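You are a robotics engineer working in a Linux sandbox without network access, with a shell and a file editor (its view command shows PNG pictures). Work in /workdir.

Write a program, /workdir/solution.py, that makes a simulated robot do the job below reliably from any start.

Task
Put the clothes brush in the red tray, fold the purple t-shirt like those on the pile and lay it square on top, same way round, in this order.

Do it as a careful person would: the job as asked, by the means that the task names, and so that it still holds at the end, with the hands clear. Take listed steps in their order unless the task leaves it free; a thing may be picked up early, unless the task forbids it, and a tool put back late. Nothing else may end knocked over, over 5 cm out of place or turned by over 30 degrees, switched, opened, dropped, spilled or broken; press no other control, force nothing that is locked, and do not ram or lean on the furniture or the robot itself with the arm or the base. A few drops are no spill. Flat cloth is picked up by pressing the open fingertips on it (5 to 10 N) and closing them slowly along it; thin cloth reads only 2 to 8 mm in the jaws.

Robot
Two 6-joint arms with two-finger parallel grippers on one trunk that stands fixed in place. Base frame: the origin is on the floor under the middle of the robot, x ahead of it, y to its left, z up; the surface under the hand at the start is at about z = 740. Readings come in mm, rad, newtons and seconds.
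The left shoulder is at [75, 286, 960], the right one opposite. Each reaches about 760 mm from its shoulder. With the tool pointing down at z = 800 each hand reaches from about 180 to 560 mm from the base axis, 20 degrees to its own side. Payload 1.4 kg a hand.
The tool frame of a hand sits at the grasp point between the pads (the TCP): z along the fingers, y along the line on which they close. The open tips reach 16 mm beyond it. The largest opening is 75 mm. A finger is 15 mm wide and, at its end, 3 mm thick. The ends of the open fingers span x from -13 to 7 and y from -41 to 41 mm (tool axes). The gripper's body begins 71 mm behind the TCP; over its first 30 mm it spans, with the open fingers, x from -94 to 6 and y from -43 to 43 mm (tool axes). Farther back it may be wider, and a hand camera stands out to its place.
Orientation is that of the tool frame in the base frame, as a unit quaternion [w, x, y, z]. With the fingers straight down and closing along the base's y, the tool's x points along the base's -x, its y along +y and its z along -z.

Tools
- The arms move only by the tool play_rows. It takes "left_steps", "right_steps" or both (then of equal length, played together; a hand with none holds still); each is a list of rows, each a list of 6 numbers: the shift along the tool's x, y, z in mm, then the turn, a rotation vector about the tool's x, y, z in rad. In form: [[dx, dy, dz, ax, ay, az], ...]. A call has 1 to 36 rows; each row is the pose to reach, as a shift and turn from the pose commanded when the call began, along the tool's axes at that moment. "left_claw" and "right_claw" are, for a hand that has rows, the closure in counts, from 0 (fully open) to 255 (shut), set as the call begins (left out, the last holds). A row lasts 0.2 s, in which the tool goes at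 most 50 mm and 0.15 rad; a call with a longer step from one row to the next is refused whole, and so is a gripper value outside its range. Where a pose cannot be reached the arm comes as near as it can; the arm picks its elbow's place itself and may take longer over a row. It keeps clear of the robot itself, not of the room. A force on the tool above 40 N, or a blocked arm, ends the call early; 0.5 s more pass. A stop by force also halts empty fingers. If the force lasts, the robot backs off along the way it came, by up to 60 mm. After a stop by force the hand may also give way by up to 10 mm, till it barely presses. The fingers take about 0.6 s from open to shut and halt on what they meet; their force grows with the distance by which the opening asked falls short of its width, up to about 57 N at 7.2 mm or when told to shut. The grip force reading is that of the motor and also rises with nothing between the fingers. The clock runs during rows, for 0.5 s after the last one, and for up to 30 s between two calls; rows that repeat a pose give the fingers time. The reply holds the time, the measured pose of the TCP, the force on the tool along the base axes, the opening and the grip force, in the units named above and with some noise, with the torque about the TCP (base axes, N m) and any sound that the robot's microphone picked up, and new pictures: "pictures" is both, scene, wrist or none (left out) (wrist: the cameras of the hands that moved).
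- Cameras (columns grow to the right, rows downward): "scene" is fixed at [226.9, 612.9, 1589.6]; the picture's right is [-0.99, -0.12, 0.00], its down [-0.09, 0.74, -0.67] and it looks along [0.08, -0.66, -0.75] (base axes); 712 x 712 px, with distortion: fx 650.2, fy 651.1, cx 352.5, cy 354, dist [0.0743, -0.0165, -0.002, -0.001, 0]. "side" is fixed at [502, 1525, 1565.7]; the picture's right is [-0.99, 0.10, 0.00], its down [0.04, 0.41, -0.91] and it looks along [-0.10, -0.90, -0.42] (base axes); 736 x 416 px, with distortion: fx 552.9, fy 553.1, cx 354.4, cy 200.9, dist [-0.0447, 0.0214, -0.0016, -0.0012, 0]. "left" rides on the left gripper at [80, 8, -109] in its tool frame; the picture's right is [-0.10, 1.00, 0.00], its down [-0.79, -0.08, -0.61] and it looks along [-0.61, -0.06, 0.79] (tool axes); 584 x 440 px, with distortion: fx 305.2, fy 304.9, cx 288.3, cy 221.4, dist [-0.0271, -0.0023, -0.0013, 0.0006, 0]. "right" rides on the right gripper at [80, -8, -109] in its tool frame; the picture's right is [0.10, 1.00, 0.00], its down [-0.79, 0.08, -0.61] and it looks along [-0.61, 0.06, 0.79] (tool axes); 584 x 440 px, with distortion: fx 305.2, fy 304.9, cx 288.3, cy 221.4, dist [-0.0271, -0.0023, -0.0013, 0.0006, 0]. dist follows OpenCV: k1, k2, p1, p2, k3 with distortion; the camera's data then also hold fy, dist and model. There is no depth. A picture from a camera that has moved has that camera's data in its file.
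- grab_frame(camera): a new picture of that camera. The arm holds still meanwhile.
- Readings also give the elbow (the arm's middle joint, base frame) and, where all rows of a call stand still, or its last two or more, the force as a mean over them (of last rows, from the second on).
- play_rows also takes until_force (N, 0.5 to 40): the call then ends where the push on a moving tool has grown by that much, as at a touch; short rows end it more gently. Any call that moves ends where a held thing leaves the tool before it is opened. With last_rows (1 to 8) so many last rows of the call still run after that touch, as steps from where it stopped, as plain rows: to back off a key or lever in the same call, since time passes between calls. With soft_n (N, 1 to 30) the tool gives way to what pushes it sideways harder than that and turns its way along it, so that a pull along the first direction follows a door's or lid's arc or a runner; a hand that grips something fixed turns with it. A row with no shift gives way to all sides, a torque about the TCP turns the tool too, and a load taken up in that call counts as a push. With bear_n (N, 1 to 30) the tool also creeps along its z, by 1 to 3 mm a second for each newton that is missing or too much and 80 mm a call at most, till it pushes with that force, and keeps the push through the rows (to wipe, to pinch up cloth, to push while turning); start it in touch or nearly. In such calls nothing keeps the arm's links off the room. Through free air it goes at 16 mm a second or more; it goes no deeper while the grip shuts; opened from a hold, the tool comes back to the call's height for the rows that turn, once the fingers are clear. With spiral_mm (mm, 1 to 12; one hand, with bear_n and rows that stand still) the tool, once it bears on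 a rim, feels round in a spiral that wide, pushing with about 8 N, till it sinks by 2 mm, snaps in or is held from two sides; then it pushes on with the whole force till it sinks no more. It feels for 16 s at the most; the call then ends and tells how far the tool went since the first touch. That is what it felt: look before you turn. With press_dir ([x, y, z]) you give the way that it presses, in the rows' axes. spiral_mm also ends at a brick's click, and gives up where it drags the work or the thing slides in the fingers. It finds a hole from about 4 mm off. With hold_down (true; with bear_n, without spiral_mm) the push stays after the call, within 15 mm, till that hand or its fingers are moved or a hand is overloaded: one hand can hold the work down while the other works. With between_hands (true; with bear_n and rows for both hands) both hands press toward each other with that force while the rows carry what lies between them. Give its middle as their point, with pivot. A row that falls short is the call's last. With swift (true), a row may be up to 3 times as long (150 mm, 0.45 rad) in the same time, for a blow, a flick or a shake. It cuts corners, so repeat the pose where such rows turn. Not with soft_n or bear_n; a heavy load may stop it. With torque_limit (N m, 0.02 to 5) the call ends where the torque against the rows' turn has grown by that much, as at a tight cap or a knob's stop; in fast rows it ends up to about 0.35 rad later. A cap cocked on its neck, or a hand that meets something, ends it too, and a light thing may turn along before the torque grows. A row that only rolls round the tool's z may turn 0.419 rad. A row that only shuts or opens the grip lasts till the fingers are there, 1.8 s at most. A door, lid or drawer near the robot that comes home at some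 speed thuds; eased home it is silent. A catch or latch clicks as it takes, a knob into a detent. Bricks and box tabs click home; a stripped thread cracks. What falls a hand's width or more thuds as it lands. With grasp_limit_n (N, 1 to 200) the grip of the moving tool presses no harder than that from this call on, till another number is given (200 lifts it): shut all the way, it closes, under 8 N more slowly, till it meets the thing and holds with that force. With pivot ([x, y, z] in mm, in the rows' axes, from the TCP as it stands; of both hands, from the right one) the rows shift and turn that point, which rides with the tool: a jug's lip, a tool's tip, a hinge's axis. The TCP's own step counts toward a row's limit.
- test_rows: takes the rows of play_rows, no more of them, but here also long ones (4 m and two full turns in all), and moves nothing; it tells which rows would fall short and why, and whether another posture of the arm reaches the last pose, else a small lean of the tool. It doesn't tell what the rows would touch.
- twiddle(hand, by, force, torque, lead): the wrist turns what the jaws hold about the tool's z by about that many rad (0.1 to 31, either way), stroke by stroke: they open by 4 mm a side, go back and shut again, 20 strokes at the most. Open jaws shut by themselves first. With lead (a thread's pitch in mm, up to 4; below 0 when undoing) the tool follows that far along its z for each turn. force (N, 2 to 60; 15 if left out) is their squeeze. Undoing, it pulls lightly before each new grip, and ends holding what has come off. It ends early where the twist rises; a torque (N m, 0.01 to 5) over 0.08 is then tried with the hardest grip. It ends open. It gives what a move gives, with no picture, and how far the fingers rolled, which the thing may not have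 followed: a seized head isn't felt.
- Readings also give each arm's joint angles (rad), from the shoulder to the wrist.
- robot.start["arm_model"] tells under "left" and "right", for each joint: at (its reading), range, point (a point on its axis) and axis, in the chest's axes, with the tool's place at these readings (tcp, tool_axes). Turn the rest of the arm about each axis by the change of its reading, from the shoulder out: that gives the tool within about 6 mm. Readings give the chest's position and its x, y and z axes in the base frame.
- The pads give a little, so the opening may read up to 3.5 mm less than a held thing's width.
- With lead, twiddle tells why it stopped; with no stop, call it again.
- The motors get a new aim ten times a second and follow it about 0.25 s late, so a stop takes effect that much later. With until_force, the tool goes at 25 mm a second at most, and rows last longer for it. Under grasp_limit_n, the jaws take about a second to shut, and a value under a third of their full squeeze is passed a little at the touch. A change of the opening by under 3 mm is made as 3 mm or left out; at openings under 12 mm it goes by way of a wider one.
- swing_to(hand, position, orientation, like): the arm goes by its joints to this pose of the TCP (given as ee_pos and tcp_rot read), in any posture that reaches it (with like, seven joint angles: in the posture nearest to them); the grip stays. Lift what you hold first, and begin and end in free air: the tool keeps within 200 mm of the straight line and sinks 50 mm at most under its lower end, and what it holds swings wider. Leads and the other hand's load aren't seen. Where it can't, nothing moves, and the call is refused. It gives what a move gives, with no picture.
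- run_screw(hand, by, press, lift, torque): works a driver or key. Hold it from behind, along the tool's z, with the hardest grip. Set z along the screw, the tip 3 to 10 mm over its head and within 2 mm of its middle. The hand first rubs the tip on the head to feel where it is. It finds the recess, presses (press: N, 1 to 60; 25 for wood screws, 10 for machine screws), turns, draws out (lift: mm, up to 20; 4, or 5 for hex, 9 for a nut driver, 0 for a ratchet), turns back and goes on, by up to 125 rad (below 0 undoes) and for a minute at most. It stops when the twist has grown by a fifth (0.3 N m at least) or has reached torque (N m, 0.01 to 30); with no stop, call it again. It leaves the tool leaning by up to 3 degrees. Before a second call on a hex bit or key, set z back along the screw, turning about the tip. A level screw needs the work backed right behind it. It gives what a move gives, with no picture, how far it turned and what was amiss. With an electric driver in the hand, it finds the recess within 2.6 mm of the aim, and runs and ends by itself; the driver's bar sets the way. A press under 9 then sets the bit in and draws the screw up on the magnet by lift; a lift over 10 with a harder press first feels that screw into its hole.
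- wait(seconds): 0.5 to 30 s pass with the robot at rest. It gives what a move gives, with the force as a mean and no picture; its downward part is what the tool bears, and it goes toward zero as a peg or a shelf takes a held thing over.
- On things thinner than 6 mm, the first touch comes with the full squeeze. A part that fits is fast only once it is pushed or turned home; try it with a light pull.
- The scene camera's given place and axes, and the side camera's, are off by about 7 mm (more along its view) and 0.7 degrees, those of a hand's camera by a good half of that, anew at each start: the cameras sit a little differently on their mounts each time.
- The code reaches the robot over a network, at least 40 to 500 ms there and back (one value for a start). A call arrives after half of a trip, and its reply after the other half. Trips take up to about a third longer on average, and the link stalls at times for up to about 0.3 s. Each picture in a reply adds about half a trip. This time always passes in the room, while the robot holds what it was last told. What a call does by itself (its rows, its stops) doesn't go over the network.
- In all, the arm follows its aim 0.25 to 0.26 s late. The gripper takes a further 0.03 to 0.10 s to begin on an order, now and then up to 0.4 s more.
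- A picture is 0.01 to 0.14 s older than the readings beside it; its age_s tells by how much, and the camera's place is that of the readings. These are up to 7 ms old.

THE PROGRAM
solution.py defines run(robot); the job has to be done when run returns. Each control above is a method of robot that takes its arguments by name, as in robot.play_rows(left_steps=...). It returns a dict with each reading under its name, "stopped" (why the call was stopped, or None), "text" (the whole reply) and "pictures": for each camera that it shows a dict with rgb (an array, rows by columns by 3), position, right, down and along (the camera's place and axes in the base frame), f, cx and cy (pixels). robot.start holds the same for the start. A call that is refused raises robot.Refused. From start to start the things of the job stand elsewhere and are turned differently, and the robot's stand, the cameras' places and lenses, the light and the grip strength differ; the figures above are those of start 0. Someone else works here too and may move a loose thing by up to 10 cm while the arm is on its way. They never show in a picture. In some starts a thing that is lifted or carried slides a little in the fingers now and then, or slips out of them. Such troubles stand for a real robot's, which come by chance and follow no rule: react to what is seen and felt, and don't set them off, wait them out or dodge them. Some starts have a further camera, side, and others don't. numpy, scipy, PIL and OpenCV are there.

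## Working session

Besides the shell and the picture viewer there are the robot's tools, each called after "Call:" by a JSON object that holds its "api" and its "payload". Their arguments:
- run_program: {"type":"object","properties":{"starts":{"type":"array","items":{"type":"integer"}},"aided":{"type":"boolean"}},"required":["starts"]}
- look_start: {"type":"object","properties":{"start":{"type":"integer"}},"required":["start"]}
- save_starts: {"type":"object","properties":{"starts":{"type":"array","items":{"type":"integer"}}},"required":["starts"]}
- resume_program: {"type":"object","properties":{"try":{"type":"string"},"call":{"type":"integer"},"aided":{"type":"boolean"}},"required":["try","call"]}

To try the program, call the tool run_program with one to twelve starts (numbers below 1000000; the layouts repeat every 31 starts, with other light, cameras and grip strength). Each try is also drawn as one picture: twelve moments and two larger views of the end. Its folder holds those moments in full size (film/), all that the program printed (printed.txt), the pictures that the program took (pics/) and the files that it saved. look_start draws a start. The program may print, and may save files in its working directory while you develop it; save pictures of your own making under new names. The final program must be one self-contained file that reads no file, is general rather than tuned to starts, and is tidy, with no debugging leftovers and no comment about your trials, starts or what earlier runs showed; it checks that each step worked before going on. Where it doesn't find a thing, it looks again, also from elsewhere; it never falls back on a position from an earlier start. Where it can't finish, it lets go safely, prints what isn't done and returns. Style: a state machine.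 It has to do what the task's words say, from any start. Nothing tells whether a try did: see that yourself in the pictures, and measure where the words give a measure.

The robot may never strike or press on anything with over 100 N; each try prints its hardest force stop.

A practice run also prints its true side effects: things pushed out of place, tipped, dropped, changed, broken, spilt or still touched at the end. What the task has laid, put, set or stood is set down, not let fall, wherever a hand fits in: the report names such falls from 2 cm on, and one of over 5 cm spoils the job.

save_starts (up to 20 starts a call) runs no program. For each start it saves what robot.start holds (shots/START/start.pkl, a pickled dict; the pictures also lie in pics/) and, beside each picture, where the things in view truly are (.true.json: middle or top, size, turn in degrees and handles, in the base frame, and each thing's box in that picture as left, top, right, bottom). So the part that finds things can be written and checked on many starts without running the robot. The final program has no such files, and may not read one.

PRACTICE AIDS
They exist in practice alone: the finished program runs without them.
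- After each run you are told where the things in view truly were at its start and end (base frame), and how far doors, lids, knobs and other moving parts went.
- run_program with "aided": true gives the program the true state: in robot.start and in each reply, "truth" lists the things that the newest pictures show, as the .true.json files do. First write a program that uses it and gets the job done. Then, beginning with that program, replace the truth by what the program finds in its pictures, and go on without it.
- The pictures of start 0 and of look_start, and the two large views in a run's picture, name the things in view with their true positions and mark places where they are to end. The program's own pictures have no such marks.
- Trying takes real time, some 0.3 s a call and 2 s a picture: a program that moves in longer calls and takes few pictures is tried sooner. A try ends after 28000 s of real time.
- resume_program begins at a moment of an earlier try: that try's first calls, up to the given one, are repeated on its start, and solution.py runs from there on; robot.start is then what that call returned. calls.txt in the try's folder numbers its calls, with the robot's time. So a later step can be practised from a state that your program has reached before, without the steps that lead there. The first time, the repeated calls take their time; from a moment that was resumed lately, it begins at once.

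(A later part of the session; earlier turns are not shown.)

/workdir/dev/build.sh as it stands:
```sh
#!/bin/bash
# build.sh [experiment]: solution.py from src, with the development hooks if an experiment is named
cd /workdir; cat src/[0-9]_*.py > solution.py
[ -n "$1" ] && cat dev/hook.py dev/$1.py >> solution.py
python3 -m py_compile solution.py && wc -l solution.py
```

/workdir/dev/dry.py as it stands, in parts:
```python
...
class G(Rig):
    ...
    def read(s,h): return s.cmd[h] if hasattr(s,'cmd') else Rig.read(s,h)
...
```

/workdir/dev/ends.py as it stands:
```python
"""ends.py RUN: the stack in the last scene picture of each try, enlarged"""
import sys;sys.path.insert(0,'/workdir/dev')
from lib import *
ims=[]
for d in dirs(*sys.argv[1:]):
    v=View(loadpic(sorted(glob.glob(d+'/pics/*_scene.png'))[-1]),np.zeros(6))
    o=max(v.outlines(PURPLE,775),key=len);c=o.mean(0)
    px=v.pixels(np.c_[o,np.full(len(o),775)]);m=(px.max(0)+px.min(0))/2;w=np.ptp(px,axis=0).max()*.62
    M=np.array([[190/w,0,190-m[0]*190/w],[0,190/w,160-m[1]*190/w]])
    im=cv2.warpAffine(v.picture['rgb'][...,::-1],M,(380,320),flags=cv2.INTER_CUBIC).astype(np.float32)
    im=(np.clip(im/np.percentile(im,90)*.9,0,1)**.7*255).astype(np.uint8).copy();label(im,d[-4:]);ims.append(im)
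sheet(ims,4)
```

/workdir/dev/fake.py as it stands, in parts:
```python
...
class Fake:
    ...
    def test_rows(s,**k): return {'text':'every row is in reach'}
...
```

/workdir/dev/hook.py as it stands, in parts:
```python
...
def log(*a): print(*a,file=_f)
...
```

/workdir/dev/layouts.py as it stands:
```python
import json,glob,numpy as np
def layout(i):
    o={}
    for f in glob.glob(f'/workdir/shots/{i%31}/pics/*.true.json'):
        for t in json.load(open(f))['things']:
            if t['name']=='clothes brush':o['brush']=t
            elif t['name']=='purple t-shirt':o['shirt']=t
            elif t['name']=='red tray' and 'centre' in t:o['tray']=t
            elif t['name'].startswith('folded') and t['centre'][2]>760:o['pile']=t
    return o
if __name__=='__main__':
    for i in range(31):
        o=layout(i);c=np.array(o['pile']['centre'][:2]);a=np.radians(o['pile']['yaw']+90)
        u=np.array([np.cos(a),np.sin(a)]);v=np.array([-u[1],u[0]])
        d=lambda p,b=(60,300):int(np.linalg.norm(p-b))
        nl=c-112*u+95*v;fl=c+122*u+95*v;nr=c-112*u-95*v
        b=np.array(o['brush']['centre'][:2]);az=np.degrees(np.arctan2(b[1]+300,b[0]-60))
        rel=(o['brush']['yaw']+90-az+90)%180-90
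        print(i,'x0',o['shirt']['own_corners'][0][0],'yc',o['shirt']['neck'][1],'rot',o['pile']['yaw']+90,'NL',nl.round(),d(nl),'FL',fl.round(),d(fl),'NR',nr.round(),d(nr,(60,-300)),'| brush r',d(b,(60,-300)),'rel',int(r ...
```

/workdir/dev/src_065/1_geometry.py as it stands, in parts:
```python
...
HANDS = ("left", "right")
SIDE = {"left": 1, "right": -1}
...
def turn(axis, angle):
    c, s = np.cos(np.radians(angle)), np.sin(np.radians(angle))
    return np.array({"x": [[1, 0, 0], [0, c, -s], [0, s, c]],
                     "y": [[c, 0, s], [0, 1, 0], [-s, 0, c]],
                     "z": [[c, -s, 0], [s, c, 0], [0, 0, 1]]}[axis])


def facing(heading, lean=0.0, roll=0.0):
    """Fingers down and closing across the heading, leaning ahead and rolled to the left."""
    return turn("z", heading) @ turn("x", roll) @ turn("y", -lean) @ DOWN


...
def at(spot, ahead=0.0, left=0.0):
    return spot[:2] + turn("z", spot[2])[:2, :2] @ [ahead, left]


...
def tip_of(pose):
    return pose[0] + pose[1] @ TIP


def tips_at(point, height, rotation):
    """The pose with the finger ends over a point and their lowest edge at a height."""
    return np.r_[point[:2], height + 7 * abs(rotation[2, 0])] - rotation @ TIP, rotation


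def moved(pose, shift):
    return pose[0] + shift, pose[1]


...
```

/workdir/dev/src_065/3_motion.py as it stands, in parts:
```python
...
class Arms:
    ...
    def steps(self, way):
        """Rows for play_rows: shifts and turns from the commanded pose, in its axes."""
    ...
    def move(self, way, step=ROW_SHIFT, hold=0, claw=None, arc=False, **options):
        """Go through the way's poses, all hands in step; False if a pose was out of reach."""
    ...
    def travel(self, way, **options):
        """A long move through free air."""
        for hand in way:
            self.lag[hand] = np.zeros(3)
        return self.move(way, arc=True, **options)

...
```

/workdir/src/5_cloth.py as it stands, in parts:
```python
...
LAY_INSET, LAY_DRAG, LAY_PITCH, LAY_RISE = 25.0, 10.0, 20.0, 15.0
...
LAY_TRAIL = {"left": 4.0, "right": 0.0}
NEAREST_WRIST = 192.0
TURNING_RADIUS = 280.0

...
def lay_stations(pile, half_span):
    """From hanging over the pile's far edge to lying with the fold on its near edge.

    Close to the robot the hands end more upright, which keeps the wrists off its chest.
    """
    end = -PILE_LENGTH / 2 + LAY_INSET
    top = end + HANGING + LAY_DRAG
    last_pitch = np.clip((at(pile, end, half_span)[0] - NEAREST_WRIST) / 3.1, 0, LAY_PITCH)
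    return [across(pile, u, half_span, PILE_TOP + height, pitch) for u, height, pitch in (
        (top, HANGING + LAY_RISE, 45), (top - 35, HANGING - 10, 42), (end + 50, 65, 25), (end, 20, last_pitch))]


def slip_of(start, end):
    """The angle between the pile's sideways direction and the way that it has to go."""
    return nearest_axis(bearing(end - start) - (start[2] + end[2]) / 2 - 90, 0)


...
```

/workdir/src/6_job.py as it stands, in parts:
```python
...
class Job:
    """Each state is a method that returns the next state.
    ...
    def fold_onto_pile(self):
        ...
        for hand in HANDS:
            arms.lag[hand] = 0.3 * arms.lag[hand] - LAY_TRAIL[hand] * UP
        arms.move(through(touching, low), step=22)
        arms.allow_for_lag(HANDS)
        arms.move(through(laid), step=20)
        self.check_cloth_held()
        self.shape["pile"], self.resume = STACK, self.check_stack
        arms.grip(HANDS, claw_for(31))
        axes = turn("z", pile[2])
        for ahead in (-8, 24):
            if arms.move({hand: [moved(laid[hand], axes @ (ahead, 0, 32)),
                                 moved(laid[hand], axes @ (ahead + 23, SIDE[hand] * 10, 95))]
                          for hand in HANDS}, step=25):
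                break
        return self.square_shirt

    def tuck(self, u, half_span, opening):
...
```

Call:
{"api": "run_program", "payload": {"starts": [5069,5019], "aided": true}}

```text
start 5069: the program ran to its end; ended at 252 s after 129 calls; force stops 0; side effects: none; picture: runs/068_start5069/film.png
truly, at the start (base frame, mm): clothes brush middle [710.0, -321.0, 757.0], turned -150.0 degrees; red tray top [315.0, 345.0, 744.0], turned -90.0 degrees; purple t-shirt middle [444.0, 10.0, 742.0], its own corners (two of the hem, then the upper outer ends) [[184.0, 192.0, 742.0], [184.0, -172.0, 743.0], [571.0, -264.0, 743.0], [571.0, 284.0, 743.0]], the middle of its top edge [668.0, 10.0, 742.0], 100% lying open; folded purple t-shirt middle [336.0, -396.0, 771.0], turned -85.0 degrees; folded purple t-shirt middle [337.0, -390.0, 750.0], turned -88.0 degrees; red tray middle [315.0, 345.0, 754.0], turned -90.0 degrees
truly, at the end (base frame, mm): clothes brush middle [318.0, 349.0, 761.0], turned -90.0 degrees; red tray top [315.0, 345.0, 744.0], turned -90.0 degrees; purple t-shirt middle [329.0, -388.0, 794.0], its own corners (two of the hem, then the upper outer ends) [[436.0, -383.0, 786.0], [425.0, -391.0, 785.0], [393.0, -326.0, 800.0], [410.0, -416.0, 792.0]], the middle of its top edge [449.0, -379.0, 783.0], 26% lying open; folded purple t-shirt middle [337.0, -383.0, 771.0], turned -88.0 degrees; folded purple t-shirt middle [337.0, -387.0, 750.0], turned -88.0 degrees; red tray middle [315.0, 345.0, 754.0], turned -90.0 degrees
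Done.
t 251.3

start 5019: the program ran to its end; ended at 232 s after 113 calls; force stops 0; side effects: none; picture: runs/068_start5019/film.png
truly, at the start (base frame, mm): clothes brush middle [631.0, -391.0, 757.0], turned 55.0 degrees; red tray top [315.0, 345.0, 744.0], turned -90.0 degrees; purple t-shirt middle [444.0, 10.0, 742.0], its own corners (two of the hem, then the upper outer ends) [[184.0, 192.0, 742.0], [184.0, -172.0, 743.0], [571.0, -265.0, 743.0], [571.0, 284.0, 743.0]], the middle of its top edge [668.0, 10.0, 742.0], 100% lying open; folded purple t-shirt middle [310.0, -350.0, 771.0], turned -91.0 degrees; folded purple t-shirt middle [307.0, -348.0, 750.0], turned -93.0 degrees; red tray middle [315.0, 345.0, 754.0], turned -90.0 degrees
truly, at the end (base frame, mm): clothes brush middle [315.0, 345.0, 761.0], turned 90.0 degrees; red tray top [315.0, 345.0, 744.0], turned -90.0 degrees; purple t-shirt middle [307.0, -348.0, 793.0], its own corners (two of the hem, then the upper outer ends) [[424.0, -320.0, 791.0], [404.0, -369.0, 797.0], [375.0, -298.0, 801.0], [381.0, -385.0, 791.0]], the middle of its top edge [428.0, -357.0, 786.0], 27% lying open; folded purple t-shirt middle [314.0, -341.0, 771.0], turned -90.0 degrees; folded purple t-shirt middle [311.0, -346.0, 750.0], turned -92.0 degrees; red tray middle [315.0, 345.0, 754.0], turned -90.0 degrees
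fold_onto_pile: the move was stopped: stopped in row 1 (left hand): the arm was blocked (arm near the robot's body); the commanded pose is now the measured one
Done.
t 231.1
```

```bash
cd /workdir; for s in 5019 5069; do echo == $s; awk '/\[70\]/,/\[78\]/' runs/068_start$s/log.txt | cut -c1-250; done; python3 dev/ends.py 068; grep -n "def leeway" -A45 src/1*
```

```text
== 5019
[70] move<shift<fold_onto_pile<g rows=3 t=190.8 real=11 stop=None
    left tip [ 438.2 -139.6 1015.7] off [-2.6 -5.9  4.8] lag [2.6 3.5 2.5] rot [ 1.2 -1.6 -3.4] F [0.6, -2.7, 1.5] w 5.9 36.0
    right tip [ 451.  -255.5 1010. ] off [-2.6  3.6  0.4] lag [ 1.1 -5.3  4.8] rot [1.9 1.5 0.6] F [1.0, 1.9, -0.9] w 6.8 31.6
[71] move<fold_onto_pile<g<<module> rows=12 t=194.5 real=30 stop=None
    left tip [ 272.7 -160.5  857.4] off [ 3.1 -9.2  7.7] lag [ 0.8  1.1 -3.2] rot [-0.7 -2.9 -3.1] F [0.2, -1.0, 0.1] w 5.9 37.4
    right tip [ 284.7 -270.1  852.1] off [2.1 6.7 3.9] lag [ 0.3 -1.6  1.4] rot [ 2.  -0.1  0. ] F [0.8, 2.1, 0.2] w 6.5 35.1
[72] move<fold_onto_pile<g<<module> rows=4 t=196.2 real=18 stop=None
    left tip [ 227.7 -166.4  814.2] off [  7.8 -10.    9.2] lag [ -2.3  10.3 -10.9] rot [-3.6 -5.2 -3.1] F [0.8, -3.0, 0.8] w 5.9 36.8
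    right tip [ 233.7 -278.3  803.4] off [ 0.9  3.6 -0. ] lag [-1.7 -8.3 -2.5] rot [ 3.2 -0.5  0.2] F [0.7, 3.5, 0.4] w 6.5 34.7
    > left hand out of reach, approached as far as the arm can: row 4 (row 4: the arm would meet the robot's body; short by 4.0 mm and 0.017 rad)
[73] grip<fold_onto_pile<g<<module> rows=1 t=197.5 real=11 stop=None
    left tip [ 224.4 -155.9  806.6] off [4.5 0.5 1.5] lag [ -2.3  10.3 -10.9] rot [-0.9 -3.8 -3.1] F [-0.4, -0.1, 0.5] w 31.1 0.1
    right tip [ 232.5 -287.3  801.2] off [-0.4 -5.3 -2.2] lag [-1.7 -8.3 -2.5] rot [ 0.7  0.  -0.1] F [1.2, -1.1, 0.7] w 30.5 0.0
[74] move<fold_onto_pile<g<<module> rows=5 t=198.4 real=6 stop=stopped in row 1 (left hand): the arm was blocked (arm near the robot's body); the commanded pose is now the measured one
    left tip [ 224.5 -157.2  807.8] off [ -9.3 -12.2 -92.3] lag [ -2.3  10.3 -10.9] rot [ 0.7 -2.1 -2.7] F [0.1, -0.6, 0.1] w 31.1 0.1
    right tip [ 232.5 -287.7  801.2] off [-16.3   2.7 -97.2] lag [-1.7 -8.3 -2.5] rot [ 0.1  0.3 -0.8] F [0.7, -0.3, -0.4] w 30.5 0.2
    > left hand out of reach, approached as far as the arm can: row 1 (row 1: the arm would meet the robot's body; short by 13.0 mm and 0.0 rad)
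    > stopped in row 1 (left hand): the arm was blocked (arm near the robot's body); the commanded pose is now the measured one
TROUBLE fold_onto_pile the move was stopped: stopped in row 1 (left hand): the arm was blocked (arm near the robot's body); the commanded pose is now the measured one
STATE let_go 198.4 cpu 5.9
[75] move<rise<let_go<g rows=6 t=200.4 real=12 stop=None
    left tip [ 208.9 -113.2  921.2] off [ -3.7  11.1 -16.6] lag [ -2.3  10.3 -10.9] rot [ 1.5 -1.9 -2.9] F [2.4, -0.1, -2.2] w 31.1 0.0
    right tip [ 196.  -296.2  926.4] off [-1.6 -7.2 -4.8] lag [-1.7 -8.3 -2.5] rot [-0.2  0.9 -0.9] F [1.1, 1.4, -1.6] w 30.5 0.1
[76] move<travel<park<let_go rows=24 t=206.1 real=5 stop=None
    left tip [ 85.4 572.5 907.5] off [1.7 0.8 3.2] lag [0. 0. 0.] rot [ 0.5  0.9 -4. ] F [0.2, 1.8, 0.2] w 31.1 0.0
    right tip [  86.5 -570.9  903.6] off [ 2.7  0.9 -0.6] lag [0. 0. 0.] rot [ 0.  -0.3 -0.1] F [-1.1, 3.2, -1.2] w 30.5 0.1
STATE check_stack 208.2 cpu 5.9
find ['stack'] [ 327.4 -210.5    9.2] 0.99
   truth clothes brush [315.0, 345.0, 761.0] 180.0 0
   truth shirt {'own_corners': [[428.0, -165.0, 791.0], [415.0, -216.0, 797.0], [377.0, -150.0, 801.0], [394.0, -235.0, 791.0]], 'corners': [[210.0, -302.0, 806.0], [432.0, -311.0, 784.0], [401.0, -87.0, 790.0], [200.0, -139.0, 802.0]], 'neck': [437.
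   truth red tray [315.0, 345.0, 754.0] 0.0 0
overhang 18.980050820674695
STATE return_pile 208.2 cpu 6.0
[77] move<travel<push_pile<return_pile rows=25 t=214.5 real=4 stop=None
    right tip [301.4 -68.9 814.5] off [-2.8 -1.1  2.7] lag [0. 0. 0.] rot [ 0.1  0.1 -1. ] F [-1.8, -2.9, -0.3] w 75.1 0.1
has_moved ('pile',) False
[78] move<feel_down<push_pile<return_pile rows=7 t=217.2 real=2 stop=None
== 5069
[70] move<shift<fold_onto_pile<g rows=3 t=178.5 real=10 stop=None
    left tip [ 462.6 -140.9 1015.7] off [-1.8 -5.9  4.8] lag [2.  3.5 1.8] rot [ 2.5 -3.  -4.8] F [0.5, -3.0, 0.8] w 6.2 41.8
    right tip [ 474.1 -254.  1009.7] off [-3.7  4.3 -0. ] lag [ 2.5 -5.3  4.7] rot [0.4 1.  2.3] F [-0.9, 3.1, 0.7] w 6.7 46.7
[71] move<fold_onto_pile<g<<module> rows=12 t=181.8 real=27 stop=None
    left tip [ 298.3 -162.8  857.7] off [ 4.9 -9.2  7.9] lag [ 0.6  1.  -3.5] rot [-0.2 -4.2 -4.6] F [0.4, -1.7, 1.4] w 6.2 41.2
    right tip [ 307.7 -272.1  850.5] off [0.8 4.8 2.3] lag [ 0.8 -1.6  1.4] rot [ 0.9 -0.5  2.5] F [-1.6, 2.3, -0.3] w 6.7 46.0
[72] move<fold_onto_pile<g<<module> rows=4 t=183.3 real=14 stop=None
    left tip [ 247.2 -169.5  813.9] off [  3.5 -10.5   8.9] lag [ -4.3  10.2 -11.4] rot [-2.8 -5.6 -5.2] F [2.3, -4.7, 1.4] w 6.2 41.6
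    right tip [ 259.9 -278.6  805.7] off [2.7 3.7 2.4] lag [-0.1 -6.4 -0.9] rot [ 1.9 -1.   2.6] F [2.6, 3.9, 0.7] w 6.4 45.2
[73] grip<fold_onto_pile<g<<module> rows=1 t=189.0 real=40 stop=None
    left tip [ 244.5 -158.   806.1] off [0.8 1.  1.2] lag [ -4.3  10.2 -11.4] rot [-0.2 -4.6 -5.1] F [0.1, -0.4, 1.5] w 31.1 0.1
    right tip [ 257.7 -286.1  803.4] off [ 0.5 -3.8  0.1] lag [-0.1 -6.4 -0.9] rot [-0.1 -0.6  2. ] F [0.9, 1.6, -0.5] w 30.5 0.1
[74] move<fold_onto_pile<g<<module> rows=5 t=189.8 real=8 stop=None
    left tip [ 243.2 -154.7  804. ] off [-14.4  -7.2 -96. ] lag [ -4.3  10.2 -11.4] rot [ 0.7 -4.2 -5.1] F [0.9, -0.4, 0.4] w 31.1 0.0
    right tip [ 251.7 -286.9  817. ] off [-21.5   3.7 -81.3] lag [-0.1 -6.4 -0.9] rot [-0.1 -0.6  1.5] F [-0.5, 1.2, -1.9] w 30.5 0.1
    > left hand out of reach, approached as far as the arm can: row 1 (row 1: the arm would meet the robot's body; short by 13.0 mm and 0.0 rad)
[75] move<fold_onto_pile<g<<module> rows=5 t=191.5 real=13 stop=None
    left tip [ 289.1 -132.3  872.9] off [ -0.2  11.7 -27. ] lag [ -4.3  10.2 -11.4] rot [ 2.1 -3.3 -4.6] F [0.6, -3.2, -1.6] w 31.1 0.0
    right tip [ 304.5 -293.8  896.8] off [-0.4 -6.6 -1.5] lag [-0.1 -6.4 -0.9] rot [-0.4 -0.5  1.4] F [-2.0, 1.6, -2.6] w 30.5 0.0
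STATE square_shirt 191.5 cpu 5.8
[76] move<tuck<square_shirt<g rows=8 t=193.8 real=5 stop=None
    left tip [382.3 -45.5 770.8] off [  2.9  10.3 -18.4] lag [ -4.3  10.2 -11.4] rot [ 0.4 -4.3 -4.8] F [-0.7, -0.2, 0.6] w 44.2 0.0
    right tip [ 412.2 -360.3  789.5] off [ 0.4 -6.3  2.2] lag [-0.1 -6.4 -0.9] rot [ 0.1 -0.8  1.8] F [0.9, 0.6, 0.9] w 44.5 0.0
[77] move<tuck<square_shirt<g rows=8 t=196.1 real=9 stop=None
    left tip [ 384.4 -105.9  787.3] off [-0.7  2.5 -1.9] lag [-7.2 -0.1  7. ] rot [ 0.3 -3.8 -4.9] F [-1.0, 1.8, 1.0] w 44.2 0.1
    right tip [ 405.9 -303.3  782.9] off [-0.2 -2.  -4.5] lag [-0.5 -0.  -3.1] rot [-0.2 -0.4  1.8] F [1.7, -1.1, 0.1] w 44.5 0.0
[78] move<tuck<square_shirt<g rows=6 t=198.0 real=8 stop=None
145:def leeway(hand, pose, lifts=(0,)):
146-    """How far a pose lies inside the arm's range: degrees to a joint limit or spare reach / 3."""
147-    return min(posture(hand, moved(pose, lift * UP))[0] for lift in lifts)
148-
149-
150-def sight_clearance(eye, targets, hand, pose):
151-    """How far the lines of sight to the targets pass from the arm and the hand's body."""
152-    joints = posture(hand, pose)[1]
153-    links = np.concatenate([np.linspace(a, b, 7) for a, b in zip(joints, joints[1:])])
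154-    body = pose[0] + np.r_[HAND_BODY, [HAND_CAMERA, (40, 0, -115)]] @ pose[1].T
155-    lines = np.atleast_2d(targets) - eye
156-    lines /= np.linalg.norm(lines, axis=1, keepdims=True)
157-    gaps = [np.linalg.norm(np.cross(points[:, None] - eye, lines), axis=2).min(0) for points in (links, body)]
158-    return np.minimum(gaps[0] - 55, gaps[1] - 25)
159-
160-
161-def over_pile(pile, points, margin):
162-    return np.all(abs(local(pile, points)) < np.array([PILE_LENGTH, PILE_WIDTH]) / 2 + margin, axis=-1)
163-
164-
165-def hand_clear(pose, pile):
166-    """Whether the hand's body and camera stay off the table and the pile."""
167-    points = pose[0] + np.r_[HAND_BODY, [HAND_CAMERA]] @ pose[1].T
168-    points[-1, 2] -= 16
169-    return bool(np.all(points[:, 2] > np.where(over_pile(pile, points, 20), PILE_TOP + 10, TABLE + 16)))
```

View /workdir/view/a.png

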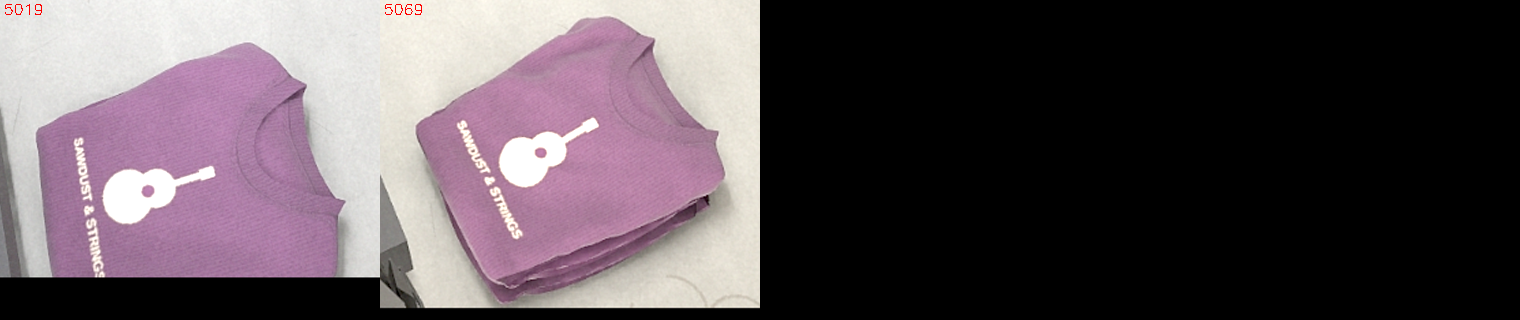

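```bash
cd /workdir; sed -n 1,146p src/1*; cat dev/hook.py | head -60; ls dev/exp0* | tail -5
```

```text
"""Put the brush in the tray, fold the t-shirt and lay it square on the pile.

The right hand passes the brush to the left one, which sets it in the tray. Both hands fold
the shirt's sides under, lift the strip by its middle and lay it double on the pile. A pile
that only one hand reaches is slid nearer for that, and slid back afterwards.

Lengths are in mm and angles in degrees, in the robot's base frame.
A pose is (position, rotation matrix) of a TCP; a spot is (x, y, heading) on the table.
"""
import itertools
import re
from collections import Counter

import cv2
import numpy as np
from scipy.optimize import least_squares
from scipy.spatial import cKDTree
from scipy.spatial.transform import Rotation

HANDS = ("left", "right")
SIDE = {"left": 1, "right": -1}
ARM_BASE = {"left": np.array([60.0, 300.0]), "right": np.array([60.0, -300.0])}
DOWN = np.diag([-1.0, 1.0, -1.0])
UP = np.array([0.0, 0.0, 1.0])
TIP = np.array([0.0, 0.0, 16.0])
WRIST = np.array([-44.1, 0.0, -166.4])
WRIST_LINK = 73.9
HAND_CAMERA = np.array([80.0, 0.0, -109.0])
HAND_BODY = np.array([(x, y, z) for x in (6.0, -44, -94) for y in (-43, 0, 43) for z in (-71, -101)])

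TABLE = 740.0
CLOTH = TABLE + 2
BRUSH_TOP = TABLE + 34
TRAY_FLOOR = TABLE + 4
PILE_TOP = TABLE + 41
PILE_LENGTH, PILE_WIDTH = 244.0, 215.0


class Trouble(Exception):
    """A step did not go as it should."""


# ---------------------------------------------------------------- geometry

def turn(axis, angle):
    c, s = np.cos(np.radians(angle)), np.sin(np.radians(angle))
    return np.array({"x": [[1, 0, 0], [0, c, -s], [0, s, c]],
                     "y": [[c, 0, s], [0, 1, 0], [-s, 0, c]],
                     "z": [[c, -s, 0], [s, c, 0], [0, 0, 1]]}[axis])


def facing(heading, lean=0.0, roll=0.0):
    """Fingers down and closing across the heading, leaning ahead and rolled to the left."""
    return turn("z", heading) @ turn("x", roll) @ turn("y", -lean) @ DOWN


def bearing(vector):
    return float(np.degrees(np.arctan2(vector[1], vector[0])))


def azimuth(hand, point):
    return bearing(np.asarray(point)[:2] - ARM_BASE[hand])


def nearest_axis(heading, wanted):
    """Of a line's two headings, the one nearer to the wanted heading."""
    return wanted + (heading - wanted + 90) % 180 - 90


def at(spot, ahead=0.0, left=0.0):
    return spot[:2] + turn("z", spot[2])[:2, :2] @ [ahead, left]


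def local(spot, points):
    return (np.asarray(points)[..., :2] - spot[:2]) @ turn("z", spot[2])[:2, :2]


def apart(a, b):
    return float(np.hypot(a[0] - b[0], a[1] - b[1]))


def tip_of(pose):
    return pose[0] + pose[1] @ TIP


def tips_at(point, height, rotation):
    """The pose with the finger ends over a point and their lowest edge at a height."""
    return np.r_[point[:2], height + 7 * abs(rotation[2, 0])] - rotation @ TIP, rotation


def moved(pose, shift):
    return pose[0] + shift, pose[1]


def posture(hand, pose):
    """The arm at a pose: its leeway, and the places of its joints from the base to the wrist."""
    position, rotation = pose
    fingers = rotation[:, 2]
    wrist = position + rotation @ WRIST
    outward, across, _ = turn("z", azimuth(hand, wrist)).T
    link = fingers - across * (fingers @ across)
    link /= np.linalg.norm(link)
    root = np.r_[ARM_BASE[hand], 960] + 20 * outward
    line = wrist - WRIST_LINK * link - root
    upper, fore, span = 264.0, 252.2, np.linalg.norm(line)
    elbow = np.arccos(np.clip((upper ** 2 + fore ** 2 - span ** 2) / (2 * upper * fore), -1, 1))
    rise = np.arctan2(line[2], line @ outward) + np.arccos(
        np.clip((upper ** 2 + span ** 2 - fore ** 2) / (2 * upper * span), -1, 1))
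    shoulder, bend = np.pi / 2 - rise, elbow - 0.2402
    pitch = rise + bend - np.pi - np.arctan2(link[2], link @ outward)
    sway = np.arcsin(np.clip(fingers @ across, -1, 1))
    hinge = np.cross(link, across)
    twist = np.arctan2(np.cross(hinge, rotation[:, 0]) @ fingers, -hinge @ rotation[:, 0])
    limits = (2.059 - shoulder, shoulder + 1.536, bend - 0.035, 3.054 - bend,
              1.536 - abs(pitch), 1.536 - abs(sway), 2.059 - abs(twist))
    joints = [root - 100 * UP, root, root + upper * (np.cos(rise) * outward + np.sin(rise) * UP),
              root + line, wrist]
    return min((upper + fore - span) / 3, np.degrees(min(limits))), joints


def wrist_axes(hand, pose):
    """The axes of the wrist's three joints at a pose, as columns."""
    fingers = pose[1][:, 2]
    across = turn("z", azimuth(hand, pose[0] + pose[1] @ WRIST))[:, 1]
    hinge = np.cross(fingers, across)
    return np.c_[across, hinge / np.linalg.norm(hinge), fingers]


def wrist_levers(hand, pose):
    """How the finger ends move with each of the wrist's three joints, as columns."""
    axes = wrist_axes(hand, pose)
    reach = pose[1] @ (TIP - WRIST)
    return np.cross(axes.T, [reach + WRIST_LINK * np.cross(axes[:, 0], axes[:, 1]), reach, reach]).T


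def tip_error(hand, pose, wrist_error):
    """How far the finger ends lie from their reading, given how far the wrist's joints do.

    An arm reads true with its fingers down, straight ahead of its base.
    """
    ahead = np.r_[ARM_BASE[hand] + (400, 0), TABLE], DOWN
    return (wrist_levers(hand, pose) - wrist_levers(hand, ahead)) @ (wrist_error * (0.95, 0.75, 1))


def leeway(hand, pose, lifts=(0,)):
    """How far a pose lies inside the arm's range: degrees to a joint limit or spare reach / 3."""
# development hooks: logging and truth
import sys,os,time,pickle,json,traceback
sys.path.insert(0,'/workdir/dev')
from layouts import layout
np.set_printoptions(precision=1,suppress=True,linewidth=200)
_f=open('log.txt','w',buffering=1)
def log(*a): print(*a,file=_f)
def startno(): return int(os.getcwd().split('start')[-1].split('_')[0])
def truths(i):
    o=layout(i);s=o['shirt']['neck']
    return dict(shirt=np.array([s[0]-484,s[1],0]),**{k:np.array([*o[k]['centre'][:2],o[k]['yaw']+90]) for k in ('pile','tray','brush')})
_play=Arms.play;_n=[0]
def _logged(self,way,claw=None,**k):
    t=time.time();fr=sys._getframe(1);who=[]
    while fr and len(who)<6:
        if fr.f_code.co_name not in('<genexpr>','run','_logged'):who.append(fr.f_code.co_name)
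        fr=fr.f_back
    try: return _play(self,way,claw,**k)
    finally:
        r=self.reply;_n[0]+=1
        log(f'[{_n[0]}] {"<".join(who[:4])} rows={len(next(iter(way.values())))} t={r["t"]} real={time.time()-t:.0f} stop={r["stopped"]}')
        for h in way:
            p,R=self.pose(h)
            log('   ',h,'tip',tip_of((p,R)),'off',-self.miss(h),'lag',self.lag[h],'rot',np.degrees(Rotation.from_matrix(R@self.aim[h][1].T).as_rotvec()),'F',r[h+'_contact_force'],'w',self.opening(h),r[h+'_grasp_force'])
        for l in r['text'].split('\n'):
            if not l.startswith(('t:','left_','right_','chest')) and l.strip() and 'joints allow' not in l and 'stops so far' not in l: log('    >',l)
Arms.play=_logged
THINGS={'brush':(BRUSH,WOOD),'tray':(TRAY,RED),'shirt':(SHIRT,PURPLE),'pile':(PILE,PURPLE)}
NAMES=dict(brush=BRUSH,tray=TRAY,pile=PILE,shirt=SHIRT,strip=STRIP,stack=STACK,onceL=ONE_SIDE_FOLDED[1],onceR=ONE_SIDE_FOLDED[-1])
_find=View.find
def _lfind(self,shape,hue,need,hint=None):
    self.share=0;s=_find(self,shape,hue,need,hint);log('find',[k for k,v in NAMES.items() if v is shape],s,round(self.share,2));return s
View.find=_lfind
_match=View.match
def _lmatch(self,*a):
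    r=_match(self,*a);self.share=max(getattr(self,'share',0),r[1]);return r
View.match=_lmatch
def truefit(pic,T,names=('shirt','tray','brush')):
    v=View(pic,np.zeros(6));px={}
    for k in names:
        sh,hue=THINGS[k];h=sh[:,2].mean();sp=_find(v,sh,hue,.3)
        if sp is None or apart(sp,T[k])>45:continue
        o=np.concatenate(v.outlines(hue,h));o=o[gaps_to(v.silhouette(sh,sp,h),o)<7]
        px[k]=v.pixels(np.c_[o,np.full(len(o),h)])
    sc=np.r_[7,7,7,[np.radians(.5)]*3]
    def f(c):
        w=View(pic,c*sc)
        return np.concatenate([c*4]+[gaps_to(w.silhouette(THINGS[k][0],T[k],THINGS[k][0][:,2].mean()),w.onto(p,THINGS[k][0][:,2].mean())) for k,p in px.items()])
    return least_squares(f,np.zeros(6),loss='soft_l1',f_scale=3).x*sc

def _wrap(cls,name,after=None):
    f=getattr(cls,name)
    def g(self,*a,**k):
        if cls is Job and not a:log('STATE',name,self.arms.reply['t'],'cpu %.1f'%time.process_time())
        try:r=f(self,*a,**k)
        except Trouble as e:
            if cls is Job and not a:log('TROUBLE',name,e)
            raise
        if after:after(self,a,r)
        return r
dev/exp035.py
dev/exp039.py
dev/exp041.py
dev/exp043.py
dev/exp056.py
```

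```bash
cd /workdir; cat > dev/exp069.py <<'E'
def run(robot):
    j=Job(robot);a=j.arms
    spot=np.array([340.,-215,9])
    def pose(x,y,h,pitch,z,lean=36):
        return tips_at(np.array([x,y]),z,turn('z',h)@turn('y',-pitch)@facing(-90,lean))
    a.travel({'right':[a.parking['right']],'left':[pose(330,-150,9,20,900)]})
    out=[]
    for y,h,pitch,z,lean in [(-155,h,p,z,l) for l in (36,28) for h in (0,10,20) for p in (20,10,0) for z in (800,835)]+[(y,10,20,z,36) for y in (-120,-190) for z in (800,835,890)]+[(-155,10,20,890,36),(-155,10,0,890,36)]:
        xs=np.arange(300,156,-4.)
        r=robot.test_rows(**a.steps({'left':[pose(x,y,h,pitch,z,lean) for x in xs]}))
        t=r['text']
        m=re.search(r'row[s]? (\d+)',t)
        log(y,h,pitch,z,lean,'|',t[:260].replace('\n',' / '))
        out.append((y,h,pitch,z,lean,t))
    pickle.dump(out,open('probe.pkl','wb'))
E
dev/build.sh exp069
```

```text
1460 solution.py
```

Call:
{"api": "run_program", "payload": {"starts": [5019], "aided": true}}

```text
start 5019: the program ran to its end; ended at 17 s after 45 calls; force stops 0; side effects: none; picture: runs/069_start5019/film.png
truly, at the start (base frame, mm): clothes brush middle [631.0, -391.0, 757.0], turned 55.0 degrees; red tray top [315.0, 345.0, 744.0], turned -90.0 degrees; purple t-shirt middle [444.0, 10.0, 742.0], its own corners (two of the hem, then the upper outer ends) [[184.0, 192.0, 742.0], [184.0, -172.0, 743.0], [571.0, -265.0, 743.0], [571.0, 284.0, 743.0]], the middle of its top edge [668.0, 10.0, 742.0], 100% lying open; folded purple t-shirt middle [310.0, -350.0, 771.0], turned -91.0 degrees; folded purple t-shirt middle [307.0, -348.0, 750.0], turned -93.0 degrees; red tray middle [315.0, 345.0, 754.0], turned -90.0 degrees
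truly, at the end (base frame, mm): clothes brush middle [631.0, -391.0, 757.0], turned 55.0 degrees; red tray top [315.0, 345.0, 744.0], turned -90.0 degrees; purple t-shirt middle [444.0, 10.0, 742.0], its own corners (two of the hem, then the upper outer ends) [[184.0, 192.0, 742.0], [184.0, -172.0, 743.0], [571.0, -265.0, 743.0], [571.0, 284.0, 743.0]], the middle of its top edge [668.0, 10.0, 742.0], 100% lying open; folded purple t-shirt middle [310.0, -350.0, 771.0], turned -91.0 degrees; folded purple t-shirt middle [307.0, -348.0, 750.0], turned -93.0 degrees
```

```bash
cd /workdir; tail -n +3 runs/069_start5019/log.txt | cut -c1-230; python3 -c "
import pickle;o=pickle.load(open('runs/069_start5019/probe.pkl','rb'));print(o[0][-1][:1500])"
```

```text
    left tip [ 333.5 -149.   906.8] off [3.5 1.  2.9] lag [0. 0. 0.] rot [-0.7 -0.2  0.5] F [-1.6, 2.7, 1.0] w 75.1 0.0
-155 0 20 800 36 | left hand would fall short: row 15, 16, 17, 18, 19, 20, 21, 22, 23, 24, 25, 26, 27, 28, 29, 30, 31, 32, 33, 34, 35, 36 (row 15: the arm would meet the robot's body; short by 7.0 mm and 0.0 rad; no clear posture 
-155 0 20 835 36 | left hand would fall short: row 20, 21, 22, 23, 24, 25, 26, 27, 28, 29, 30, 31, 32, 33, 34, 35, 36 (row 20: the arm would meet the robot's body; short by 7.0 mm and 0.0 rad; no clear posture reaches the last pos
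-155 0 10 800 36 | left hand would fall short: row 18, 19, 20, 21, 22, 23, 24, 25, 26, 27, 28, 29, 30, 31, 32, 33, 34, 35, 36 (row 18: the arm would meet the robot's body; short by 5.0 mm and 0.0 rad; no clear posture reaches the 
-155 0 10 835 36 | left hand would fall short: row 23, 24, 25, 26, 27, 28, 29, 30, 31, 32, 33, 34, 35, 36 (row 23: the arm would meet the robot's body; short by 5.0 mm and 0.0 rad; no clear posture reaches the last pose from here)
-155 0 0 800 36 | left hand would fall short: row 21, 22, 23, 24, 25, 26, 27, 28, 29, 30, 31, 32, 33, 34, 35, 36 (row 21: the arm would meet the robot's body; short by 7.0 mm and 0.0 rad; no clear posture reaches the last pose fro
-155 0 0 835 36 | left hand would fall short: row 25, 26, 27, 28, 29, 30, 31, 32, 33, 34, 35, 36 (row 25: the arm would meet the robot's body; short by 5.0 mm and 0.0 rad; no clear posture reaches the last pose from here)
-155 10 20 800 36 | left hand would fall short: row 14, 15, 16, 17, 18, 19, 20, 21, 22, 23, 24, 25, 26, 27, 28, 29, 30, 31, 32, 33, 34, 35, 36 (row 14: the arm would meet the robot's body; short by 6.0 mm and 0.0 rad; no clear pos
-155 10 20 835 36 | left hand would fall short: row 18, 19, 20, 21, 22, 23, 24, 25, 26, 27, 28, 29, 30, 31, 32, 33, 34, 35, 36 (row 18: the arm would meet the robot's body; short by 4.0 mm and 0.0 rad; no clear posture reaches the
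-155 10 10 800 36 | left hand would fall short: row 16, 17, 18, 19, 20, 21, 22, 23, 24, 25, 26, 27, 28, 29, 30, 31, 32, 33, 34, 35, 36 (row 16: the arm would meet the robot's body; short by 4.0 mm and 0.0 rad; no clear posture rea
-155 10 10 835 36 | left hand would fall short: row 22, 23, 24, 25, 26, 27, 28, 29, 30, 31, 32, 33, 34, 35, 36 (row 22: the arm would meet the robot's body; short by 5.0 mm and 0.0 rad; no clear posture reaches the last pose from 
-155 10 0 800 36 | left hand would fall short: row 19, 20, 21, 22, 23, 24, 25, 26, 27, 28, 29, 30, 31, 32, 33, 34, 35, 36 (row 19: the arm would meet the robot's body; short by 5.0 mm and 0.0 rad; no clear posture reaches the last
-155 10 0 835 36 | left hand would fall short: row 24, 25, 26, 27, 28, 29, 30, 31, 32, 33, 34, 35, 36 (row 24: the arm would meet the robot's body; short by 3.0 mm and 0.0 rad; no clear posture reaches the last pose from here)
-155 20 20 800 36 | left hand would fall short: row 13, 14, 15, 16, 17, 18, 19, 20, 21, 22, 23, 24, 25, 26, 27, 28, 29, 30, 31, 32, 33, 34, 35, 36 (row 13: the arm would meet the robot's body; short by 4.0 mm and 0.0 rad; no clear
-155 20 20 835 36 | left hand would fall short: row 17, 18, 19, 20, 21, 22, 23, 24, 25, 26, 27, 28, 29, 30, 31, 32, 33, 34, 35, 36 (row 17: the arm would meet the robot's body; short by 3.0 mm and 0.0 rad; no clear posture reaches
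-155 20 10 800 36 | left hand would fall short: row 15, 16, 17, 18, 19, 20, 21, 22, 23, 24, 25, 26, 27, 28, 29, 30, 31, 32, 33, 34, 35, 36 (row 15: the arm would meet the robot's body; short by 6.0 mm and 0.0 rad; no clear posture
-155 20 10 835 36 | left hand would fall short: row 22, 23, 24, 25, 26, 27, 28, 29, 30, 31, 32, 33, 34, 35, 36 (row 22: the arm would meet the robot's body; short by 7.0 mm and 0.0 rad; no clear posture reaches the last pose from 
-155 20 0 800 36 | left hand would fall short: row 18, 19, 20, 21, 22, 23, 24, 25, 26, 27, 28, 29, 30, 31, 32, 33, 34, 35, 36 (row 18: the arm would meet the robot's body; short by 7.0 mm and 0.0 rad; no clear posture reaches the 
-155 20 0 835 36 | left hand would fall short: row 24, 25, 26, 27, 28, 29, 30, 31, 32, 33, 34, 35, 36 (row 24: the arm would meet the robot's body; short by 5.0 mm and 0.0 rad; no clear posture reaches the last pose from here)
-155 0 20 800 28 | left hand would fall short: row 15, 16, 17, 18, 19, 20, 21, 22, 23, 24, 25, 26, 27, 28, 29, 30, 31, 32, 33, 34, 35, 36 (row 15: the arm would meet the robot's body; short by 7.0 mm and 0.0 rad; no clear posture 
-155 0 20 835 28 | left hand would fall short: row 20, 21, 22, 23, 24, 25, 26, 27, 28, 29, 30, 31, 32, 33, 34, 35, 36 (row 20: the arm would meet the robot's body; short by 4.0 mm and 0.0 rad; no clear posture reaches the last pos
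-155 0 10 800 28 | left hand would fall short: row 18, 19, 20, 21, 22, 23, 24, 25, 26, 27, 28, 29, 30, 31, 32, 33, 34, 35, 36 (row 18: the arm would meet the robot's body; short by 6.0 mm and 0.0 rad; no clear posture reaches the 
-155 0 10 835 28 | left hand would fall short: row 23, 24, 25, 26, 27, 28, 29, 30, 31, 32, 33, 34, 35, 36 (row 23: the arm would meet the robot's body; short by 4.0 mm and 0.0 rad; no clear posture reaches the last pose from here)
-155 0 0 800 28 | left hand would fall short: row 21, 22, 23, 24, 25, 26, 27, 28, 29, 30, 31, 32, 33, 34, 35, 36 (row 21: the arm would meet the robot's body; short by 4.0 mm and 0.0 rad; no clear posture reaches the last pose fro
-155 0 0 835 28 | left hand would fall short: row 25, 26, 27, 28, 29, 30, 31, 32, 33, 34, 35, 36 (row 25: the arm would meet the robot's body; short by 4.0 mm and 0.0 rad; no clear posture reaches the last pose from here)
-155 10 20 800 28 | left hand would fall short: row 14, 15, 16, 17, 18, 19, 20, 21, 22, 23, 24, 25, 26, 27, 28, 29, 30, 31, 32, 33, 34, 35, 36 (row 14: the arm would meet the robot's body; short by 5.0 mm and 0.0 rad; no clear pos
-155 10 20 835 28 | left hand would fall short: row 19, 20, 21, 22, 23, 24, 25, 26, 27, 28, 29, 30, 31, 32, 33, 34, 35, 36 (row 19: the arm would meet the robot's body; short by 4.0 mm and 0.0 rad; no clear posture reaches the las
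-155 10 10 800 28 | left hand would fall short: row 16, 17, 18, 19, 20, 21, 22, 23, 24, 25, 26, 27, 28, 29, 30, 31, 32, 33, 34, 35, 36 (row 16: the arm would meet the robot's body; short by 4.0 mm and 0.0 rad; no clear posture rea
-155 10 10 835 28 | left hand would fall short: row 22, 23, 24, 25, 26, 27, 28, 29, 30, 31, 32, 33, 34, 35, 36 (row 22: the arm would meet the robot's body; short by 3.0 mm and 0.0 rad; no clear posture reaches the last pose from 
-155 10 0 800 28 | left hand would fall short: row 20, 21, 22, 23, 24, 25, 26, 27, 28, 29, 30, 31, 32, 33, 34, 35, 36 (row 20: the arm would meet the robot's body; short by 5.0 mm and 0.0 rad; no clear posture reaches the last pos
-155 10 0 835 28 | left hand would fall short: row 25, 26, 27, 28, 29, 30, 31, 32, 33, 34, 35, 36 (row 25: the arm would meet the robot's body; short by 6.0 mm and 0.0 rad; no clear posture reaches the last pose from here)
-155 20 20 800 28 | left hand would fall short: row 13, 14, 15, 16, 17, 18, 19, 20, 21, 22, 23, 24, 25, 26, 27, 28, 29, 30, 31, 32, 33, 34, 35, 36 (row 13: the arm would meet the robot's body; short by 3.0 mm and 0.0 rad; no clear
-155 20 20 835 28 | left hand would fall short: row 19, 20, 21, 22, 23, 24, 25, 26, 27, 28, 29, 30, 31, 32, 33, 34, 35, 36 (row 19: the arm would meet the robot's body; short by 6.0 mm and 0.0 rad; no clear posture reaches the las
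-155 20 10 800 28 | left hand would fall short: row 15, 16, 17, 18, 19, 20, 21, 22, 23, 24, 25, 26, 27, 28, 29, 30, 31, 32, 33, 34, 35, 36 (row 15: the arm would meet the robot's body; short by 3.0 mm and 0.0 rad; no clear posture
-155 20 10 835 28 | left hand would fall short: row 22, 23, 24, 25, 26, 27, 28, 29, 30, 31, 32, 33, 34, 35, 36 (row 22: the arm would meet the robot's body; short by 4.0 mm and 0.0 rad; no clear posture reaches the last pose from 
-155 20 0 800 28 | left hand would fall short: row 19, 20, 21, 22, 23, 24, 25, 26, 27, 28, 29, 30, 31, 32, 33, 34, 35, 36 (row 19: the arm would meet the robot's body; short by 4.0 mm and 0.0 rad; no clear posture reaches the last
-155 20 0 835 28 | left hand would fall short: row 25, 26, 27, 28, 29, 30, 31, 32, 33, 34, 35, 36 (row 25: the arm would meet the robot's body; short by 7.0 mm and 0.0 rad; no clear posture reaches the last pose from here)
-120 10 20 800 36 | left hand would fall short: row 14, 15, 16, 17, 18, 19, 20, 21, 22, 23, 24, 25, 26, 27, 28, 29, 30, 31, 32, 33, 34, 35, 36 (row 14: the arm would meet the robot's body; short by 6.0 mm and 0.0 rad; no clear pos
-120 10 20 835 36 | left hand would fall short: row 18, 19, 20, 21, 22, 23, 24, 25, 26, 27, 28, 29, 30, 31, 32, 33, 34, 35, 36 (row 18: the arm would meet the robot's body; short by 4.0 mm and 0.0 rad; no clear posture reaches the
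-120 10 20 890 36 | every row is in reach
-190 10 20 800 36 | left hand would fall short: row 14, 15, 16, 17, 18, 19, 20, 21, 22, 23, 24, 25, 26, 27, 28, 29, 30, 31, 32, 33, 34, 35, 36 (row 14: the arm would meet the robot's body; short by 6.0 mm and 0.0 rad; no clear pos
-190 10 20 835 36 | left hand would fall short: row 18, 19, 20, 21, 22, 23, 24, 25, 26, 27, 28, 29, 30, 31, 32, 33, 34, 35, 36 (row 18: the arm would meet the robot's body; short by 4.0 mm and 0.0 rad; no clear posture reaches the
-190 10 20 890 36 | every row is in reach
-155 10 20 890 36 | every row is in reach
-155 10 0 890 36 | every row is in reach
left hand would fall short: row 15, 16, 17, 18, 19, 20, 21, 22, 23, 24, 25, 26, 27, 28, 29, 30, 31, 32, 33, 34, 35, 36 (row 15: the arm would meet the robot's body; short by 7.0 mm and 0.0 rad; no clear posture reaches the last pose from here)
```

```bash
cd /workdir; python3 - <<'E'
def sub(p,old,new):
    s=open(p).read();assert s.count(old)==1,old;open(p,'w').write(s.replace(old,new))
sub('src/6_job.py','''        axes = turn("z", pile[2])
        for ahead in (-8, 24):
            if arms.move({hand: [moved(laid[hand], axes @ (ahead, 0, 32)),
                                 moved(laid[hand], axes @ (ahead + 23, SIDE[hand] * 10, 95))]
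                          for hand in HANDS}, step=25):
                break
        return self.square_shirt
''','''        arms.move(withdrawal(pile, laid), step=25)
        return self.square_shirt
''')
p=[x for x in __import__('glob').glob('src/5_*.py')][0]
sub(p,'NEAREST_WRIST = 192.0\n','CRAMPED = 254.0\n')
sub(p,'''    Close to the robot the hands end more upright, which keeps the wrists off its chest.
''','''    Close to the robot the hands end more upright, which keeps the fingers off its trunk.
''')
sub(p,'''    last_pitch = np.clip((at(pile, end, half_span)[0] - NEAREST_WRIST) / 3.1, 0, LAY_PITCH)
''','''    last_pitch = LAY_PITCH - np.clip((CRAMPED - at(pile, end, half_span)[0]) / 3.1, 0, LAY_PITCH)
''')
sub(p,'''def slip_of(start, end):''','''def withdrawal(pile, laid):
    """The way up from the laid fold: backward along the fingers, or forward where the trunk is near."""
    axes = turn("z", pile[2])
    ahead = np.clip(CRAMPED - tip_of(laid["left"])[0], -8, 24)
    return {hand: [moved(pose, axes @ (ahead, 0, 32)), moved(pose, axes @ (ahead + 23, SIDE[hand] * 10, 95))]
            for hand, pose in laid.items()}


def slip_of(start, end):''')
E
dev/build.sh exp039; timeout 500 python3 dev/fake.py 2>&1 | grep -v "^t \|Done\.$" | tail
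```

```text
1459 solution.py
      pass_brush right not clear [ 576. -342.  815.] pile [ 452. -374.   14.]
```

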